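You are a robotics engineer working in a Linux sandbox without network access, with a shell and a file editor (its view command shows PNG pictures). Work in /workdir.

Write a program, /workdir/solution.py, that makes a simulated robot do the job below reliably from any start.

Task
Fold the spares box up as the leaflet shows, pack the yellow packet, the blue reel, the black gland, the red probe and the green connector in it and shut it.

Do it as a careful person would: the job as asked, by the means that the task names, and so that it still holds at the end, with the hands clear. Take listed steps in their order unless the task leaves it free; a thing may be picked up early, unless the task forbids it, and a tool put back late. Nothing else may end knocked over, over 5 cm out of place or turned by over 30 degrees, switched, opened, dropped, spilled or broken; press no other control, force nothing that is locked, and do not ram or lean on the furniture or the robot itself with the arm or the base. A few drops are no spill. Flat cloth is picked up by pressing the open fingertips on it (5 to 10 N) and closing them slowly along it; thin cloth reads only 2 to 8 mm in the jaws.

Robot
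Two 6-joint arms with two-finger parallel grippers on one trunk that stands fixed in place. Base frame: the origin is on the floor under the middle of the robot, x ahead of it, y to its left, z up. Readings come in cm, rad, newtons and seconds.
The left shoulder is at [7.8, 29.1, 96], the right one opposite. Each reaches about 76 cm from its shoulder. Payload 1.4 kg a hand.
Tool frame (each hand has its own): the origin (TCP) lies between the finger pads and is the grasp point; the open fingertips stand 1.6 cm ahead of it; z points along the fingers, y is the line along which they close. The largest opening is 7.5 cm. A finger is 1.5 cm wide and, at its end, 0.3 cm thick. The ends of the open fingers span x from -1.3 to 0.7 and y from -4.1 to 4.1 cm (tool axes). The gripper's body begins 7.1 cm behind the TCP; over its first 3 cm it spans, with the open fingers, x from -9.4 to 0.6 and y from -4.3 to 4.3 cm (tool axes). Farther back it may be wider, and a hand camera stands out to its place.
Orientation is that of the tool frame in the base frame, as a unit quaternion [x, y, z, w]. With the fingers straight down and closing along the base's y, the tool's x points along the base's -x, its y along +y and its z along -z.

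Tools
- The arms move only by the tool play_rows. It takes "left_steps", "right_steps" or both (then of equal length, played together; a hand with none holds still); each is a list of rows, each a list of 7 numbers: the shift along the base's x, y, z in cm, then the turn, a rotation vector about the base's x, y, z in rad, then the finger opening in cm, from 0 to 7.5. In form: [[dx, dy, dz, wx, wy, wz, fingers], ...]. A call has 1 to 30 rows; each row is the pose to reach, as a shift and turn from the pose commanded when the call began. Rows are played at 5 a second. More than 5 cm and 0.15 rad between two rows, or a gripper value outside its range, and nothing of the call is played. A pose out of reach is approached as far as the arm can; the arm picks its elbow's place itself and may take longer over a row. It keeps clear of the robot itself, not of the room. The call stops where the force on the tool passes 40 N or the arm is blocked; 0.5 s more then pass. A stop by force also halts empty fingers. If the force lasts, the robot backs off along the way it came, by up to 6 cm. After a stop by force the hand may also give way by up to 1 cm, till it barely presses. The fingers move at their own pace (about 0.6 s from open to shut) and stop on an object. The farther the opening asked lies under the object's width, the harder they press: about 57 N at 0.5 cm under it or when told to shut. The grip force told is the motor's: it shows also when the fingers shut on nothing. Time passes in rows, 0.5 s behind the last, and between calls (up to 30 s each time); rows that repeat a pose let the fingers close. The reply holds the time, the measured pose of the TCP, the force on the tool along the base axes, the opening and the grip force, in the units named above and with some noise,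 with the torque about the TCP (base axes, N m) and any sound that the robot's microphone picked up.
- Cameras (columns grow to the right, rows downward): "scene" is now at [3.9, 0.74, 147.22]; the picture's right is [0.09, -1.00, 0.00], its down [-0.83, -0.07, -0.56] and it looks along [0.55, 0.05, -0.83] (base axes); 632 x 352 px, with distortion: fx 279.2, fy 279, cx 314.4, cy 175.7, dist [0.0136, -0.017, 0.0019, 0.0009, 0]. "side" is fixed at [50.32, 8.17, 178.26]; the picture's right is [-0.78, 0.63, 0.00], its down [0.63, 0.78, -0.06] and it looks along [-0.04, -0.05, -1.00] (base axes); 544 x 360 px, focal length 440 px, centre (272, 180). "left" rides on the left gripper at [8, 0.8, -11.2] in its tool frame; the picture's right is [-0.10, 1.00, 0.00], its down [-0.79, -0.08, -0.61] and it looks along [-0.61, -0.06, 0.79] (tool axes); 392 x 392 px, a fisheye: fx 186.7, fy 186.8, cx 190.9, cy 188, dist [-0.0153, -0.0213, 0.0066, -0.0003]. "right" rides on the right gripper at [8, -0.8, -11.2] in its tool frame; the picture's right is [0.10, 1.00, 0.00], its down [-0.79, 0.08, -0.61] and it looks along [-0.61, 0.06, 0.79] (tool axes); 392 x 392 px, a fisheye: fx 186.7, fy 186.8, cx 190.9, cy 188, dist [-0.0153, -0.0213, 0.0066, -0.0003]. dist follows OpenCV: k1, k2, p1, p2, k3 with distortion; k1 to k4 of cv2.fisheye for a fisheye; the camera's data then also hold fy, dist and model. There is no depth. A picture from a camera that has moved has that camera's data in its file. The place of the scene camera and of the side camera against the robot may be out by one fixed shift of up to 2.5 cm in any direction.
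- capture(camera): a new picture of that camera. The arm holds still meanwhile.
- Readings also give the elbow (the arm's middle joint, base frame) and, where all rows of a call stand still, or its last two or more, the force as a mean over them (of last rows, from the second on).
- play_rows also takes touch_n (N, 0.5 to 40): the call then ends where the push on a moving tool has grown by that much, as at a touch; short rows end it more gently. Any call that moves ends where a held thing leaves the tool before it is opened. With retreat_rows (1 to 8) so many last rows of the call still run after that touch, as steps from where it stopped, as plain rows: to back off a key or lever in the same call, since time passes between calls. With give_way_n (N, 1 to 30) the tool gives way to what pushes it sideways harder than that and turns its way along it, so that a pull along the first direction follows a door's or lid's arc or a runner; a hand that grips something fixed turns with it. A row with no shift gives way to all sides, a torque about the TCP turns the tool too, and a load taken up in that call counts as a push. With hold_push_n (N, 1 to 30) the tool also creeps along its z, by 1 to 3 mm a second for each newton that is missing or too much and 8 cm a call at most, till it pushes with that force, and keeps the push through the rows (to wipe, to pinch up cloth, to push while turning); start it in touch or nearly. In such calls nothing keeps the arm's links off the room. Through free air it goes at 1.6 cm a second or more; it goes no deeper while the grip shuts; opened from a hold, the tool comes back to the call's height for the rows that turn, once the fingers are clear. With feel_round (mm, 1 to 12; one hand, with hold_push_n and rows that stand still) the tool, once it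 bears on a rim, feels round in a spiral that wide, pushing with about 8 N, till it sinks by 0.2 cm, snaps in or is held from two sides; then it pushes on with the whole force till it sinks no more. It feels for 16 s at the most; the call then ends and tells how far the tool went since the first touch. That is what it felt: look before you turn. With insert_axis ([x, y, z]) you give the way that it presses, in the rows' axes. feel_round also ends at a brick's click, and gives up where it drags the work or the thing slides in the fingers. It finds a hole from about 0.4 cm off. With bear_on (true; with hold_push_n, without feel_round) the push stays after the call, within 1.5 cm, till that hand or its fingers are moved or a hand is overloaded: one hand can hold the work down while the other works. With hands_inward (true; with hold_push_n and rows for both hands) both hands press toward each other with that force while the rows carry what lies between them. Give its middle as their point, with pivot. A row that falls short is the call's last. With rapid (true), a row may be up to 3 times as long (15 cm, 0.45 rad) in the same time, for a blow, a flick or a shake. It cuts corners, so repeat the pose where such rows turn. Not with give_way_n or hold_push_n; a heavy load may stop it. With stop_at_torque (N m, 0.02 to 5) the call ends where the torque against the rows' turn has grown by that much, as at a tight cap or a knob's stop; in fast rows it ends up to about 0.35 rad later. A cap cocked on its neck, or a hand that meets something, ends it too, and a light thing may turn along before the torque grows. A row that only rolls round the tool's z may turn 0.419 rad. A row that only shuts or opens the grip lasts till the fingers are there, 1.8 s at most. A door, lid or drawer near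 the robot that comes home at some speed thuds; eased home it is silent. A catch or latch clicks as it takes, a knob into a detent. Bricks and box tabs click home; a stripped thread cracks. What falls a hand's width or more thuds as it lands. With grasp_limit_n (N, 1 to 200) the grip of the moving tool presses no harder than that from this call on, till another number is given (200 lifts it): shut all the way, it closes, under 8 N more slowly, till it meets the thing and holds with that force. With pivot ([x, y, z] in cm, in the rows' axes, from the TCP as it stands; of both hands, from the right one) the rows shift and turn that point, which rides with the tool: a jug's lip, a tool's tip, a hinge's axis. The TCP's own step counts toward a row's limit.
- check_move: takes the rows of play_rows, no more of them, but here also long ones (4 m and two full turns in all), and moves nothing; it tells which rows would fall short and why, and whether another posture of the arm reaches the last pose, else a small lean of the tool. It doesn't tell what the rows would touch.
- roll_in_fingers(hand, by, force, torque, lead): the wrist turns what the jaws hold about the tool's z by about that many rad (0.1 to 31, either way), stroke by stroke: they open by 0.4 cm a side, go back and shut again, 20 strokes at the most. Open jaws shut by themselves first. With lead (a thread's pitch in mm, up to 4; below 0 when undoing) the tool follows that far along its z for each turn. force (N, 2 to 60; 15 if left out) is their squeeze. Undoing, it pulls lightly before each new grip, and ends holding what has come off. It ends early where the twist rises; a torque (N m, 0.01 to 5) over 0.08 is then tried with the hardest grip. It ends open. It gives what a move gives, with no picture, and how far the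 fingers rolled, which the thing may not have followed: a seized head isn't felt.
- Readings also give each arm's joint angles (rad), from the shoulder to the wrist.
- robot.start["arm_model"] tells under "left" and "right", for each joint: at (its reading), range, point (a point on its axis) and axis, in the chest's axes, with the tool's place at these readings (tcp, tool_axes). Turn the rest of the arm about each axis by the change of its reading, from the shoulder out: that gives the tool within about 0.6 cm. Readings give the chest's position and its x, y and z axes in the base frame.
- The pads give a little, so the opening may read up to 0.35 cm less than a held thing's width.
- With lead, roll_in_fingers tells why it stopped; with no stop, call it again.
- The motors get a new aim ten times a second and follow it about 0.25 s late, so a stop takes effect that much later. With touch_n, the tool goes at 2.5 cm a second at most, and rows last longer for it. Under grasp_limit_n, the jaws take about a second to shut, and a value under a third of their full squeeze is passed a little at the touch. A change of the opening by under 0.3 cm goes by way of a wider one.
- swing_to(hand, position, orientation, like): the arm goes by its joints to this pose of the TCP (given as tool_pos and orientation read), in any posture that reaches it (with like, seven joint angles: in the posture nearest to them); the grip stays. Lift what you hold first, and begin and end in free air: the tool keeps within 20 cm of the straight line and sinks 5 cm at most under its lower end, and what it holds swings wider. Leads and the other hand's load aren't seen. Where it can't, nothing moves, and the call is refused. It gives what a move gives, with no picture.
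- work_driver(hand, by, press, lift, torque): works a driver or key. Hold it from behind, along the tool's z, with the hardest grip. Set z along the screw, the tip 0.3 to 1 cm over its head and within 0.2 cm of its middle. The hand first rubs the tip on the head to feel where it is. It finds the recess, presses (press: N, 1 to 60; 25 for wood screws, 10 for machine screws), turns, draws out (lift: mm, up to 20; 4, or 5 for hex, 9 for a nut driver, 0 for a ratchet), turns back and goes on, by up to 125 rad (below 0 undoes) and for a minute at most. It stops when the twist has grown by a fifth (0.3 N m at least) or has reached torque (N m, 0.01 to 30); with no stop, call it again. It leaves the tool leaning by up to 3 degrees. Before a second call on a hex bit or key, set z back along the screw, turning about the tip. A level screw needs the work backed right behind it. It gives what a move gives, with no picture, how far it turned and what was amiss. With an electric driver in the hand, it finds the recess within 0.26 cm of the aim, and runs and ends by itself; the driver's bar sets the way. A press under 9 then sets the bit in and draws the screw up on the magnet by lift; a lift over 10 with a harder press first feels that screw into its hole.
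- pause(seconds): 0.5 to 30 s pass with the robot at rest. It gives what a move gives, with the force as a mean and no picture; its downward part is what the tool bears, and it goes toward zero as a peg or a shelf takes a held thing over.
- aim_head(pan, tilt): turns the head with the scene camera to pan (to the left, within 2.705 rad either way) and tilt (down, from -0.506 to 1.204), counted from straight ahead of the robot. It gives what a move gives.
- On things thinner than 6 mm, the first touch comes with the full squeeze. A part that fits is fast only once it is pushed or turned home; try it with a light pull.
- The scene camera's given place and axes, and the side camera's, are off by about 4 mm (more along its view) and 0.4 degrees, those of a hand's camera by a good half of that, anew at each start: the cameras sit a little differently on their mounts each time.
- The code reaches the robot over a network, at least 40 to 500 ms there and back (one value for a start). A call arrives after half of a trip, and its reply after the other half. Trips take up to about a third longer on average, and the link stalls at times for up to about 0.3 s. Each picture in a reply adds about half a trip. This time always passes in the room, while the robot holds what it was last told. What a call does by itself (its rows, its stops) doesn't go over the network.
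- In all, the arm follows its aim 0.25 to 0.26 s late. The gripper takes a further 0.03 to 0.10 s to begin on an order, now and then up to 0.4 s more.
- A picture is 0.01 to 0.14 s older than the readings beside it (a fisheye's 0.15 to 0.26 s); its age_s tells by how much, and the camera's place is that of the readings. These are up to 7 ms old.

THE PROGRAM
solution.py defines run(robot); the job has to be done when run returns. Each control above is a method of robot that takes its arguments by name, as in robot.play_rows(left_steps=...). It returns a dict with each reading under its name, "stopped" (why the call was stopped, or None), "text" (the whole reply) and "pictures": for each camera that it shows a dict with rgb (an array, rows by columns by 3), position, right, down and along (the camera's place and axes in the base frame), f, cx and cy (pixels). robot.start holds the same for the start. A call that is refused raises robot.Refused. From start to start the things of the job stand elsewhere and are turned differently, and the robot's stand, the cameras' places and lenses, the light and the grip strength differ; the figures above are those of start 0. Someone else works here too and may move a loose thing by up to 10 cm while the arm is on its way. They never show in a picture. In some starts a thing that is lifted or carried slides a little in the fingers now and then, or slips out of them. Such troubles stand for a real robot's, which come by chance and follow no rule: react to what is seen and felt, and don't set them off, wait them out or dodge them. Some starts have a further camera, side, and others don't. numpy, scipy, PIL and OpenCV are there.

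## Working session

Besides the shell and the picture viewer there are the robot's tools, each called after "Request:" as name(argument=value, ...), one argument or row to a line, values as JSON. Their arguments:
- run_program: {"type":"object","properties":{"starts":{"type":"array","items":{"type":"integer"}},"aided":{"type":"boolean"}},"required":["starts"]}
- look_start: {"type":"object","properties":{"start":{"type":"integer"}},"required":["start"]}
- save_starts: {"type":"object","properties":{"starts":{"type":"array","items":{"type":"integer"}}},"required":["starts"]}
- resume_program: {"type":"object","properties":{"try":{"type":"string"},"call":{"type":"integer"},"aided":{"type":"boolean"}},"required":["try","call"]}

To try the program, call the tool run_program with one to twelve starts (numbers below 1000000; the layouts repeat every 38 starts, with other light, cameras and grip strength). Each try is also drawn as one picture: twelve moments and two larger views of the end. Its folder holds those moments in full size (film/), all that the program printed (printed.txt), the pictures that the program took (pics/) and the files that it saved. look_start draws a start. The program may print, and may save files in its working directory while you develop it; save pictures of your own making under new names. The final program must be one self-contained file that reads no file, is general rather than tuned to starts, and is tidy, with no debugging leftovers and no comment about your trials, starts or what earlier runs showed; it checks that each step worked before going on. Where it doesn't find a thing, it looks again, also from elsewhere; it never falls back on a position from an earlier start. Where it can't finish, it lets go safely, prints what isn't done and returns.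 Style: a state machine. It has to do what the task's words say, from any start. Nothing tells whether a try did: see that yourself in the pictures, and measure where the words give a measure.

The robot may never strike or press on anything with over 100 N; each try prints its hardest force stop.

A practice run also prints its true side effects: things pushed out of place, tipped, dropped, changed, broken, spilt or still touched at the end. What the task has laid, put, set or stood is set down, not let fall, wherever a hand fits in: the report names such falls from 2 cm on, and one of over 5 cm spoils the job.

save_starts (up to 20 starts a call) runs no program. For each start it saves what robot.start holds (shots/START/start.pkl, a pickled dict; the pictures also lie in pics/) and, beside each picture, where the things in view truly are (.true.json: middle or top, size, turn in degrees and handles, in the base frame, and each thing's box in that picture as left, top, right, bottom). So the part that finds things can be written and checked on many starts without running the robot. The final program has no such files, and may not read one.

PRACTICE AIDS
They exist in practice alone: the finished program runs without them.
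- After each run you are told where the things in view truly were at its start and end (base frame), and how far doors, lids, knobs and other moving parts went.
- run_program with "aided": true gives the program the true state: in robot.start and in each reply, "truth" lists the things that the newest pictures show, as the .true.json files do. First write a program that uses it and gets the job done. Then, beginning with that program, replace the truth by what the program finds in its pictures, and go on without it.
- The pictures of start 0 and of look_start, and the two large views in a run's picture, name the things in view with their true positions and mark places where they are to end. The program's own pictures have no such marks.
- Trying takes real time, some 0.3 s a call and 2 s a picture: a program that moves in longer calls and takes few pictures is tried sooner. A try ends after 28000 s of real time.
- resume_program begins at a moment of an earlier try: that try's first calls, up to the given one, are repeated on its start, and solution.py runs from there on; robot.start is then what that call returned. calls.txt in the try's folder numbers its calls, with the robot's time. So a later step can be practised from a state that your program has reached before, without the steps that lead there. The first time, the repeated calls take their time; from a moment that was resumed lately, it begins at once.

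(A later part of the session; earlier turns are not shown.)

```bash
cd /workdir && wc p/*
```

```text
   121    385   2881 p/1_geo.py
   404   2446  20379 p/2_arm.py
   133    753   6217 p/3_box.py
    75    622   4468 p/45_parts.py
   229   1602  12084 p/4_see.py
    61    324   3129 p/5_cal.py
   186   1185   9652 p/6_bench.py
   476   3522  27198 p/7_hands.py
   376   1997  18298 p/8_job.py
  2061  12836 104306 total
```

```bash
cd /workdir && cat p/7_hands.py
```

```text
# ------------------------------------------------------------------ handling

def along_panels(*steps, outside=0.0):
    """The point reached from the back wall's hinge by steps of (fold, length), then that far outside the last panel."""
    point, slope = vec(0, 7.15, CARD / 2), 0
    for fold, length in steps:
        slope += fold
        point = point + length * vec(0, cosd(slope), sind(slope))
    return point + outside * vec(0, sind(slope), -cosd(slope))


WALL = 86       # the back wall's angle while the wings hook on the ears
# The lid's way up: the back wall's angle, the lid's, how far from the lid's hinge it is pushed and how hard.
SWING = ((25, 8, 12, 1), (38, 12, 12, 1), (50, 15, 12, 1), (65, 22, 10, 1.5), (78, 30, 8, 2), (85, 40, 6.3, 2.5),
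         (87, 50, 6, 3), (WALL, 57, 6, 3))
# The tilts and forces with which the hand tries, in turn, to get a flat panel's edge off the table.
STROKES = ((-3.3, 20.5), (-3.3, 19), (-4.3, 19), (-2.8, 21.5), (-3.8, 17))


class Hands:
    """What the hands do to the box and the parts. Points and directions are in the box frame."""

    def __init__(self, bench):
        self.bench, self.rig = bench, bench.rig
        self.sense = bench.sense
        self.front_arm, self.lid_arm = self.rig.arms[::int(self.sense)]

    @property
    def box(self):
        return self.bench.box

    def own_end(self, arm):
        return -Y if arm is self.front_arm else Y

    def inward(self, arm, tilt):
        """Fingers closing across the box and the hand leaning toward its own end, away from the other hand."""
        return facing(-bearing(self.own_end(arm)), tilt)

    def hold_down(self, arm, y, tilt=30):
        arm.press(self.box.way((0, y, CARD), self.inward(arm, tilt), 0, -20 * Z, vec(0.6, 0, TIP[2])))

    def drag(self, goal):
        """Slides the box to the goal under the fingertips of both hands."""
        boxes = [self.box.changed(blend(self.box.pose, goal, share)) for share in np.linspace(0, 1, 5)]
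        angles, paths = self.box.angles, {}
        front_spots = (-3,) if max(angles.values()) > 60 else (-10, -4) if angles['wall top'] > 5 else (-15, -10, -4)
        for arm, spots in ((self.front_arm, front_spots), (self.lid_arm, (22, 17))):
            def plan(y, tilt):
                points = [apply(box.pose, (0, y, CARD)) for box in boxes]
                R = facing(bearing(points[2] - arm.chain.shoulder), tilt)
                push = 8 * (0.55 * unit(points[-1] - points[0]) - Z)
                return [Way.to(points[0], R, 0, -8 * Z), *(Way.to(point, R, 0, push) for point in points[1:])]

            paths[arm] = arm.plan(plan, [(y, tilt) for tilt in (10, 20, 30, 40) for y in spots], 2)
            arm.travel(paths[arm][0].moved(6 * Z))
        self.rig.move({arm: [path[0].moved(Z)] for arm, path in paths.items()})
        self.rig.move({arm: [path[0].moved(-0.5 * Z), path[0]] for arm, path in paths.items()}, 0.5, grasp_limit_n=200)
        self.bench.box = boxes[2]
        self.rig.move(paths, 1.2, hold=1)
        ends = {arm: path[-1] for arm, path in paths.items()}
        for _ in range(3):
            lags = {arm: (path[-1].point - apply(arm.pose(path[-1].push), TIP)) * (1, 1, 0) for arm, path in paths.items()}
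            if max(map(norm, lags.values())) < 0.3:
                break
            ends = {arm: replace(end, pose=pose(None, np.clip(lags[arm], -1, 1)) @ end.pose) for arm, end in ends.items()}
            self.rig.move({arm: [end] for arm, end in ends.items()}, 0.6, hold=1)
        self.rig.move({arm: [Way(arm.pose()).moved(Z * z) for z in (0, 0.6, 1.5, 6)] for arm in paths})
        self.bench.box = boxes[-1]

    def pinch_up(self, arm, name, start, attempt):
        """Starts a crease: one fingertip holds the card down inside it while the other lifts the panel by its edge."""
        panel, flat, top = PANELS[name], start < (8 if name == 'wall top' else 13), 39 if name == 'wall top' else 48
        out, length = vec(*panel.out), panel.length
        edge = length * cosd(max(0, start - 6))
        inside = min(1.0 if name == 'wall top' else 0.8 if flat else 1.5, 6.7 - edge)
        wide, (level, force) = inside + edge + 0.75, STROKES[attempt % len(STROKES)]
        if not flat:
            level, force = -1.5, min(force, 19)

        def poser(sign, lean, along):
            def way(tilt, gap, force=0, x=0, z=0, order=None):
                R = tool_axes(out * sind(tilt) - Z * cosd(tilt), sign * out) @ turn(Y, lean * max(tilt, 0) / top)
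                point = panel.hinge + out * (x - inside) + np.cross(Z, out) * along + Z * (z + CARD / 2)
                inner_tip = vec(TIP[0] - 0.55 * np.sign(lean), -sign * (gap / 2 + 0.15), TIP[2])
                return self.box.way(point, R, gap if order is None else order, -force * Z, inner_tip)
            return way

        def plan(*option):
            way = poser(*option)
            return [way(0, 7, z=6), way(level, 7, force), way(25, 5, 16), way(top, 4, 12), way(top, 4, z=2)]

        shifts = (0, -1.5, 1.5) if 'wing' in name else (0, -2, 2, -4, 4)
        options = sorted(product((1, -1), (0, -10, 10, -20, 20), shifts), key=lambda o: abs(o[1]) + 1.7 * abs(o[2]))
        way = poser(*arm.choose(plan, options, 2)[0])
        arm.travel(way(level, wide, z=6))
        arm.go(way(level, wide, z=3.2))
        arm.settle(way(level, wide, z=0.9))
        landing = way(level, wide, z=-0.6)
        arm.go(landing, step=0.5, hold=1)
        error = (apply(arm.pose(-3 * Z), landing.at) - way(level, wide).point) @ self.box.pose[:3, :3]
        way = partial(way, x=error @ out, z=error[2] - 0.12 * flat)
        arm.go(way(level, wide, force), step=0.6)

        def span(tilt, fold, inside=inside):
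            if fold > 90 + tilt:
                return inside * sind(fold) / sind(fold - tilt)
            return inside * cosd(tilt) + length * cosd(fold - tilt) - 0.15

        shut = inside + length - 1.2 if flat else 0
        arm.go(way(level, span(level, start), force, order=shut), hold=3, grasp_limit_n=7)
        if flat:
            tilts = (*np.arange(level + 0.3, 0, 0.32), 0, 1, 2, 3.5)
            arm.go(*(way(tilt, span(0, 0) - 0.15, force, order=shut) for tilt in tilts))
        gap = arm.gap
        arm.go(way(3.5 * flat, gap, force, order=shut), grasp_limit_n=11)
        inside_now = max(0, gap + 0.15 - length * cosd(start))
        ahead = bearing((inside_now + length * cosd(start), length * sind(start))) - level
        ways = []
        for tilt in np.linspace(3.5, top, 9)[1:]:
            fold = tilt + ahead + np.degrees(np.arcsin(min(1, inside_now * sind(tilt + ahead) / length)))
            ways.append(way(tilt, span(tilt, fold, inside_now), np.interp(tilt, (10, 50), (force, 11.5)), order=0.8 * shut))
        arm.go(*ways[:-1], arm.eased(ways[-1]), step=4, hold=1)
        gap, arm.trim = arm.gap, np.zeros(6)
        tip = apply(arm.pose(), way(top, gap).at) - way(top, gap, x=0).point
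        way, wide = partial(way, x=tip @ self.box.pose[:3, :3] @ out), min(WIDE, max(gap + 1, 3 + inside))
        arm.go(way(top, gap, 3, order=gap + 0.5), way(top, wide, z=0.5), way(top / 2, wide, z=2.7), way(top / 2, wide, z=7))

    def bear_on(self, panel, hinge, fold, R, moment):
        """The waypoint at which the shut fingers bear on a panel's outside, folded that far, with that moment in N cm."""
        out = vec(*panel.out)
        radial, normal = out * cosd(fold) + Z * sind(fold), Z * cosd(fold) - out * sind(fold)
        edge, corners = hinge + radial * panel.length, FINGERS[:32] @ R.T
        if fold > 90:
            point = edge - radial * 1.3 - normal * ((corners @ normal).max() + CARD / 2)
            return self.box.way(point, R, 0, normal * moment / (panel.length - 1.3))
        depth = min(1.3, edge[2] - 0.45)
        corners = corners[corners[:, 2] <= depth + 0.1]
        point = edge - Z * depth + out * (((corners - Z * depth) @ normal).max() + CARD / 2) / sind(fold)
        slope = min(90 - fold, 30)
        lever = (panel.length - 1.3 * (fold / 90) ** 4) * sind(fold + slope)
        return self.box.way(point, R, 0, (Z * sind(slope) - out * cosd(slope)) * moment / lever)

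    def push_over(self, arm, name, top, moment, force=0):
        """Folds a started panel to that angle, from where it springs back. Beyond 135 degrees it is pressed down."""
        panel, start = PANELS[name], max(15, self.box.angles[name])
        out = vec(*panel.out)
        away = self.own_end(arm) * abs(out[0]) + self.sense * X * abs(out[1])
        hinge = panel.hinge + away * (3 if 'side' in name else 0.5)
        outward, aside = np.array([out, self.own_end(arm)]) @ self.box.pose[:3, :3].T
        steep = min(top, 135)

        def turned(tilt, lean, roll):
            R = tool_axes(-Z - out * np.tan(np.radians(tilt)) - away * np.tan(np.radians(lean)), np.cross(out, Z))
            return R @ turn(Z, roll)

        def plan(*option):
            at = partial(self.bear_on, panel, hinge, R=turned(*option))
            ways = [at(fold, moment=moment * min((fold - start + 5) / 55, 0.5 + fold / 260))
                    for fold in np.linspace(start, steep, 10)]
            down = force * (Z * cosd(top) - outward * sind(top))
            ways += [replace(at(135 + (top - 135) * share, moment=0), push=ways[9].push * (1 - share) + down * share)
                     for share in (0.5, 1) if force]
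            back = [at(steep, moment=0.6 * moment)]
            back += [at(fold, moment=0).moved(0.3 * Z) for fold in np.linspace(steep, 0.57 * top - 3, 4)[1:]]
            return [ways[0].moved(1.5 * outward + Z * z) for z in (8, 0.7, 0)] + ways + back + [back[-1].moved(5 * Z + outward + 3 * aside)]

        if out[0]:
            options = sorted(product((0, 10, -10), (18, 28, 8), range(-150, 181, 30)),
                             key=lambda o: abs(abs(o[2]) - 90) / 30 + abs(o[0] - 4) / 10 + abs(o[1] - 20) / 12)
        else:
            options = product((25, 12, 0), (0, 15, 30), (90, -90))
        options = [option for option in options if (FINGERS[:32] @ turned(*option).T @ -out).max() < 1.25]
        ways = [arm.eased(way) for way in arm.plan(plan, options, 0.9)]
        arm.travel(ways[0])
        arm.settle(ways[1])
        if force:
            arm.go(*ways[2:-5], step=1, hold=2)
            self.rig.pause(8)
        else:
            arm.go(*ways[2:-5], step=1)
            arm.settle(ways[-6], 0.1)
        arm.trim = np.zeros(6)
        arm.go(*ways[-5:], step=1.5)

    def fold_ear(self, arm, name):
        """Swings an ear in with the fingertips and then squeezes it against its side."""
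        sx, sy = np.sign(PANELS[name].hinge[:2])
        out, start = sx * X, min(self.box.angles[name], 60)
        outer = -np.sign(self.inward(arm, 0)[:, 1] @ out)

        def turned(lean, tilt, roll):
            R = turn(np.cross(out, Z), -tilt) @ self.inward(arm, lean)
            return R @ turn(Z, roll * np.sign(-R[:, 1] @ out))

        def overhang(option):
            return (FINGERS[:72] @ turned(*option[:3]).T @ -out).max()

        def plan(lean, tilt, roll, last_tilt):
            def swing(fold, radius, off, gap=0, push=1.5, up=0):
                share = np.clip((fold - 35) / 55, 0, 1)
                radial, normal = vec(-sx * sind(fold), sy * cosd(fold), 0), vec(sx * cosd(fold), sy * sind(fold), 0)
                return self.box.way(vec(9.15 * sx, 6.83 * sy, 1.2 + share + up) + radial * radius + normal * off,
                                    turned(lean, tilt + (last_tilt - tilt) * share, roll * (1 - share)), gap,
                                    -normal * push, TIP + Y * outer * gap / 2)

            def astride(gap, y, x=0, up=0):
                return self.box.way((sx * (9.45 - gap / 2 - x), sy * y, 2.2 + up), turned(lean, last_tilt, 0), gap)

            return [swing(start, 4.7, 2.4, 0, 0, 5.5), swing(start, 4.7, 2.4, 0, 0),
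                    *(swing(fold, np.interp(fold, (0, 50), (4.8, 4.4)), 0.7) for fold in np.linspace(start, max(start, 50), 5)),
                    swing(70, 4.2, 0.8, 3), swing(90, 4.1, 1, 5.7), swing(110, 4.1, 0.8, 5.3), swing(130, 4, 0.6, 3.9),
                    astride(2.6, 3.8), astride(0.9, 3.5),
                    astride(0.9, 3.5, 0.6), astride(2.2, 3.8, 0.7), astride(3.3, 4.8, 0.7), astride(3.8, 6.2, 0.7),
                    astride(3.8, 7.5, 0.6), astride(3.8, 8.8, 0.3), astride(3.8, 9, 0, 4.5)]

        options = [option for option in product((30, 22), (20, 12, 5, -3), (0, 30, 60, 90), (0, -8, 8))
                   if overhang(option) < 0.8 and (option[0] == 30 or option[1] == 20)]
        options.sort(key=lambda option: max(overhang(option), 0.62) + option[2] / 3000 + abs(option[3]) / 100)
        ways = arm.plan(plan, options, 1.2)
        arm.travel(ways[0])
        arm.settle(ways[1])
        arm.go(*ways[2:13], step=1.3, hold=6, ramp=True, grasp_limit_n=25)
        arm.go(*ways[13:], step=1.5, ramp=True)

    def at_front(self, y, z, tilt=0, gap=0, push=(0, 0, 0), x=4):
        """A waypoint of the inner fingertip at the front wall, the hand leaning toward the robot."""
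        R = tool_axes(Y * sind(tilt) - Z * cosd(tilt), -self.sense * Y) @ turn(Y, -25)
        return self.box.way((x * self.sense, y, z), R, gap, push, TIP - Y * self.sense * (gap / 2 + 0.15))

    def fingertips(self, arm):
        return apply(inverse(self.box.pose) @ arm.pose(), TIP)

    def roll_front(self):
        """Raises the front wall and rolls the inner wall over the ears, ending with both between the pads."""
        arm, way = self.front_arm, self.at_front
        # A wall that has sprung back half rolled no longer draws itself upright: the outer finger has to push it.
        again = self.box.angles['front wall'] > 20
        if again:
            arm.travel(way(-12, 12, 42, 5.5))
            ways = [way(-12, 7.2, 42, 5.5), way(-7, 7.5, 42, 5.5, 1.5 * Y), way(-3.6, 7.3, 40, 5.4, 3.5 * Y)]
        else:
            arm.travel(way(-20, 6, 35))
            arm.go(way(-19.5, 0.7, 35), step=1.5, hold=1)
            ways = [way(-16.5, 0.7, 35)]
            ways += [way(-7.15 - reach * cosd(fold), 0.14 + reach * sind(fold), 35, gap, vec(0, sind(fold), cosd(fold)) * 1.5)
                     for fold, reach, gap in ((15, 8.8, 0), (30, 8.5, 0), (45, 8.2, 0), (60, 8, 1.5), (75, 8, 2.5), (90, 8, 3.5))]
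            ways += [way(-5.5, 7.8, 35, 4.6, (0, 2, -0.5)), way(-4.6, 7.2, 35, 5.4, (0, 2, -2.5))]
        ways += [way(y, z, tilt, gap - 0.25 * again, (0, inward + again, -down)) for y, z, tilt, gap, inward, down in
                 ((-3.5, 6.4, 35, 5.15, 2, 4.5), (-3.45, 5.4, 33, 5, 2, 6), (-3.45, 4.5, 26, 4.6, 1.5, 7),
                  (-3.55, 3.55, 17, 4.05, 1, 7))]
        arm.follow(*ways, step=1.2, ramp=True, hold=1, grasp_limit_n=200)
        self.note('rolled')
        for inward, down in ((0, 8), (-3, 12), (3, 12), (-5, 16), (4, 16), (-5, 17.5), (4, 17.5)):
            arm.follow(way(-3.6, 2.4, 8, 3.75, (0, inward, -down)), step=1, hold=1)
            if self.fingertips(arm)[2] < 2.8:
                break
        self.note(f'down {inward} {down}')
        arm.follow(way(-4.7, 1.6, -2, 2.6, -3.5 * Z), step=1.2, ramp=True)

    def lock_front(self):
        """Squeezes the inner wall's foot up to the slots, has the other hand press it down into them and lets go."""
        arm, presser, way, back = self.front_arm, self.lid_arm, self.at_front, self.box.pose[:3, 1]
        if arm.gap < 4.3:
            for tilt, gap in ((-8, 1.7), (0, 1.1)):
                arm.follow(replace(way(-6.05, 1.15, tilt, gap), gap=0), step=0.5, hold=4)
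            self.note('squeezed')
        if (width := arm.gap) < 1.2 and self.rig.clicks < 2:
            arm.follow(way(-6.25, 1.15, 0, width), hold=4)
            presser.leave(0.8 * Z + back, 1.5 * Z + 4 * back, 9 * Z + 6 * back)
            middle = apply(inverse(self.box.pose) @ arm.pose(), TIP - 4.8 * Z)[1]

            def plan(x, tilt, lean, azimuth):
                ridge = self.box.way((x * self.sense, middle + 0.2, 5.55), facing(azimuth * self.sense - 90, tilt, lean * self.sense),
                                     0, (0, -2, -18), vec(-0.4, 0, TIP[2]))
                return [ridge.moved(8 * Z), ridge]

            presser.press(presser.plan(plan, product((-7.5, -6.5), (28, 33), (10, 18, 0), (-25, -10)), 2)[1])
            self.note('pressed')
            # The pads ease off until the inner wall slides down between them.
            for extra, force in ((0, 12), (0.35, 8), (0.7, 0)):
                arm.follow(way(-6.25 + extra / 2, 1.0, 0, width + extra, -force * Z), step=0.8, hold=3)
                if self.rig.clicks >= 2:
                    break
            self.note(f'eased {extra}')
        for x, z in ((4, 2), (4, 2), (4.3, 2.6), (7, 9)):
            arm.follow(way(-3.5, z, 0, 6.5, x=x), step=2)
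        self.note('let go')

    def press_wall_top(self):
        """Drives the inner wall's tabs home from above."""
        self.front_arm.press(self.at_front(-6.45, 5.55, 5, push=-25 * Z, x=0))
        self.front_arm.rise()

    def behind(self, point, tilt, push=(0, 0, 0), gap=0):
        """A waypoint of the lid hand's leading fingertip, the hand leaning away from the box."""
        R = tool_axes(-Y * sind(tilt) - Z * cosd(tilt), -self.sense * Y) @ turn(Y, -18)
        return self.box.way(point, R, gap, push, TIP + Y * self.sense * (gap / 2 + 0.15))

    def lift_lid(self):
        """Takes the flap between the pads and lifts the lid by it, so that it springs back clear of the table."""
        arm, angles = self.lid_arm, self.box.angles

        def way(wall, lid, gap=0.0, along=1.7, force=0.0):
            flap = angles['flap'] - wall / 8
            R = self.behind(np.zeros(3), 90 - wall - lid - flap).pose[:3, :3]
            push = self.box.pose[:3, :3] @ vec(0, -sind(wall + lid), cosd(wall + lid)) * force
            return Way.to(apply(self.box.pose, along_panels((wall, 5.12), (lid, 13.3), (flap, along))), R, gap, push)

        start = max(0, angles['back wall']), max(0, angles['lid'])
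        arm.travel(way(*start, 3.2, 8))
        arm.settle(way(*start, 3.2, 5.5))
        arm.go(way(*start, 3.2), step=1.2, hold=1)
        arm.grip(0, hold=4, grasp_limit_n=20)
        folds = [fold for fold in ((10, 4), (22, 9), (35, 14), (48, 20)) if sum(fold) > sum(start)]
        arm.follow(*(way(*fold, force=1.5) for fold in folds), step=1.5, hold=8)
        arm.follow(way(35, 14, force=1), way(22, 8), step=1.5)
        arm.go(way(20, 7, 3.2), way(20, 7, 3.2, 8), step=1.5)

    def on_lid(self, wall, lid, along, force):
        """The waypoint at which the lid hand bears on the lid's outside, that far from its hinge."""
        slope = wall + lid
        point = along_panels((wall, 5.12), (lid, along), outside=np.interp(slope, (30, 70), (0.8, 0.2)))
        return self.behind(point, np.interp(slope, (30, 90, 150), (48, 42, 32)), force * vec(0, -sind(slope), cosd(slope)))

    def astride_lid(self, lid, moment=0.0, backing=0.0, along=6.0):
        """The waypoint at which one fingertip holds the lid at that angle, against its crease and that moment in N cm,
        while the other one backs the upright wall with that force."""
        moment += np.clip(0.5 * (lid - self.box.angles['lid']), 0, 0.26 * lid)
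        tip = along_panels((WALL, 5.12), (lid, along), outside=0.2)
        spread = tip - along_panels((WALL, 4.75 - along / 10), outside=0.2)
        push = max(0.3, moment / along) * vec(0, -sind(WALL + lid), cosd(WALL + lid)) - backing * Y
        return replace(self.behind(tip, 180 - bearing(spread[1:]), push, norm(spread) - 0.15), at=TIP)

    def on_flap(self, lid, flap, along, force, off=0.0):
        """The waypoint at which the front hand bears on the flap's outside while the back wall stands."""
        slope = WALL + lid + flap
        _, y, z = along_panels((WALL, 5.12), (lid, 13.3), (flap, along), outside=0.2 + off)
        return self.at_front(y, z, 42, 0, force * vec(0, -sind(slope), cosd(slope)), x=0)

    def swing_lid(self, folds):
        """Sets the lid hand behind the lid and pushes it up through these stations of on_lid."""
        pusher, back = self.lid_arm, self.box.pose[:3, 1]
        wall, lid = self.box.angles['back wall'], self.box.angles['lid']
        start = self.on_lid(wall, lid, folds[0][2], 0)
        pusher.travel(start.moved(5 * back + 6 * Z))
        pusher.follow(start.moved(4 * back), start, *(self.on_lid(*fold) for fold in folds if sum(fold[:2]) > wall + lid),
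                      step=1.5, grasp_limit_n=200)

    def raise_lid(self):
        """Stands the back wall and the lid up, and lets them spring back."""
        self.swing_lid(SWING[:5])
        self.rig.pause(3)
        last = self.on_lid(30, 6, 12, 0)
        self.lid_arm.go(self.on_lid(65, 22, 10, 1), self.on_lid(48, 14, 12, 0), last, last.moved(4 * self.box.pose[:3, 1]),
                        last.moved(5 * self.box.pose[:3, 1] + 6 * Z), step=2)

    def lower_lid(self):
        """Swings the lid over until the wings are in and the flap hangs before the front wall, and holds it there."""
        holder, pusher, rest = self.front_arm, self.lid_arm, self.box.angles['lid']
        holder.press(self.at_front(-6.3, 5.45, 50, push=(0, 1, -9), x=0))
        # A lid that has been down before is slack: only a push next to its hinge stands the back wall up.
        folds = SWING if rest < 28 else [(wall, min(rest + wall / 7, 64), 1.6, wall / 18) for wall in (55, 70, 80, WALL)]
        self.swing_lid(folds)
        _, lid, along, force = folds[-1]
        tip, normal = along_panels((WALL, 5.12), (lid, along), outside=0.2), vec(0, -sind(WALL + lid), cosd(WALL + lid))
        pusher.follow(self.behind(tip, 177 - WALL - lid, force * normal, along + 1.4),
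                      self.astride_lid(lid, backing=1.5, along=along), self.astride_lid(58, backing=2), step=0.7, ramp=True)
        self.note('astride')
        holder.trim, holder.pressing = np.zeros(6), None
        holder.follow(*(self.at_front(y, z, 50, x=0) for y, z in ((-6.3, 5.9), (-7.5, 6.5), (-11.5, 8), (-12, 14))), step=1.5)
        pusher.settle(self.astride_lid(62, backing=1), 0.06)

    def tuck_flap(self):
        """Bends the flap in over the front wall while the lid comes down, and presses the lid home."""
        tucker, pusher, rest = self.front_arm, self.lid_arm, self.box.angles['flap']
        tucker.go(self.on_flap(62, rest, 3.0, 0, off=3))
        tucker.settle(self.on_flap(62, rest, 3.0, 0, off=1.5))
        self.note('ready')

        def both(lid, flap, along, extra=0.0):
            force = 0.36 * (flap - rest + 3) / along
            return {tucker: self.on_flap(lid, flap, along, force),
                    pusher: self.astride_lid(lid, extra - force * (along + 13.3 * cosd(flap)), -force * sind(WALL + lid + flap))}

        def play(*steps):
            self.rig.move({arm: [both(*step)[arm] for step in steps] for arm in (tucker, pusher)}, 0.6, hold=1)

        play(*((62, flap, np.interp(flap, (50, 105), (3.1, 2.8))) for flap in np.linspace(rest, 102, 7)))
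        self.note('swept')
        self.rig.settle(both(63, 104, 2.8), 0.08)
        self.note('settled')
        play((68, 104, 2.8), (73, 103, 2.8))
        self.note('above')
        play((77, 101, 2.7, 5), (81, 98, 2.1, 20))
        self.note('entered')
        tucker.trim = np.zeros(6)
        self.rig.move({tucker: [self.at_front(y, z, 42, x=0) for y, z in ((-6.3, 6.4), (-8, 7.2), (-11, 10))],
                       pusher: [self.astride_lid(85, 25, 3)]}, 0.7)
        self.note('released')
        pusher.trim = np.zeros(6)
        pusher.follow(self.astride_lid(95, 60, 4), step=0.5, hold=4)
        self.note('home')
        pusher.leave(0.3 * Z + 0.6 * self.box.pose[:3, 1], 2 * Z + self.box.pose[:3, 1], 8 * Z + 2 * self.box.pose[:3, 1])

    def note(self, tag):
        pass

    @staticmethod
    def grasp(part, place, heading, tilt):
        """The waypoints from which a part is looked at and at which the open fingers stand round it.
        The heading is counted from its length."""
        width = part.size[0] if part.round else abs(cosd(heading)) * part.size[1] + abs(sind(heading)) * part.size[0]
        R, slant = place[:3, :3] @ facing(heading, tilt), 0.6 * abs(sind(tilt))
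        way = Way.to(apply(place, Z * (0.4 + slant)) + R[:, 2] * slant, R, min(WIDE, width + 2.2))
        return [way.moved(5 * Z - 6 * R[:, 2], WIDE), way]

    def draw_closer(self, arm, part):
        """Slides a part that lies too far off for any grip toward the arm, under the fingertips."""
        place = self.bench.places[part]
        away = unit((place[:3, 3] - arm.chain.shoulder) * (1, 1, 0))

        def plan(tilt, roll):
            start = Way.to(apply(place, 1.7 * Z), facing(bearing(away), tilt) @ turn(Z, roll), 0, -4 * Z)
            return [start.moved(4 * Z), start, replace(start.moved(-9 * away), push=-4 * Z - 2 * away)]

        above, start, end = arm.plan(plan, product((45, 52, 58, 64), (0, 90, -90)), 0.7)
        arm.travel(above)
        arm.settle(start.moved(1.5 * Z), 0.06)
        arm.go(start, end, step=0.7, hold=2)
        arm.leave(0.8 * Z, 5 * Z)

    def pick(self, arm, part, grip):
        """Looks at a part from close by and takes it up. Tells whether it is in the fingers."""
        for _ in range(2):
            expected = self.bench.places[part]
            above, way = self.grasp(part, expected, *grip)
            arm.travel(above)
            arm.go(above, hold=1)
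            if not self.bench.locate(part, arm):
                return False
            above, way = self.grasp(part, self.bench.places[part], *grip)
            if arm.margin([above, way]) < 0:
                return False
            if norm(self.bench.places[part][:3, 3] - expected[:3, 3]) < 3:
                break
        arm.settle(way.moved(3 * Z))
        arm.go(way, step=1.2)
        arm.grip(0, hold=4, grasp_limit_n=30)
        arm.load = way
        return self.carry(arm, partial(arm.go, way.moved(3 * Z, 0), step=1.5))

    @staticmethod
    def carry(arm, move):
        """Makes a move with a part, going on if it only shifts in the fingers. Tells whether it is still held."""
        for _ in range(4):
            if arm.gap < 0.6 or move() is None:
                break
            arm.grip(0, hold=3)
        if arm.gap < 0.6:
            arm.load = None
        return arm.load is not None

    def put(self, arm, way):
        """Carries the part just above what is in its path and sets it down. Tells whether it was held till then."""
        surface, path = self.box.surface(), np.linspace(apply(arm.pose(), TIP), way.point, 20)
        height = surface[cdist(surface[:, :2], path[:, :2]).min(1) < 9, 2].max(initial=TABLE + 2) + 2.5
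        moves = (partial(arm.travel, way.moved(Z * (height - way.point[2]), 0), height),
                 partial(arm.settle, way.moved(2.6 * Z, 0)), partial(arm.go, way.moved(-0.1 * Z, 0), step=0.8, hold=1))
        if not all(self.carry(arm, move) for move in moves):
            return False
        gap, arm.load = arm.gap + 1, None
        arm.grip(gap, hold=2)
        arm.go(way.moved(Z * 3, gap), way.moved(Z * 8, gap), step=2)
        return True
```

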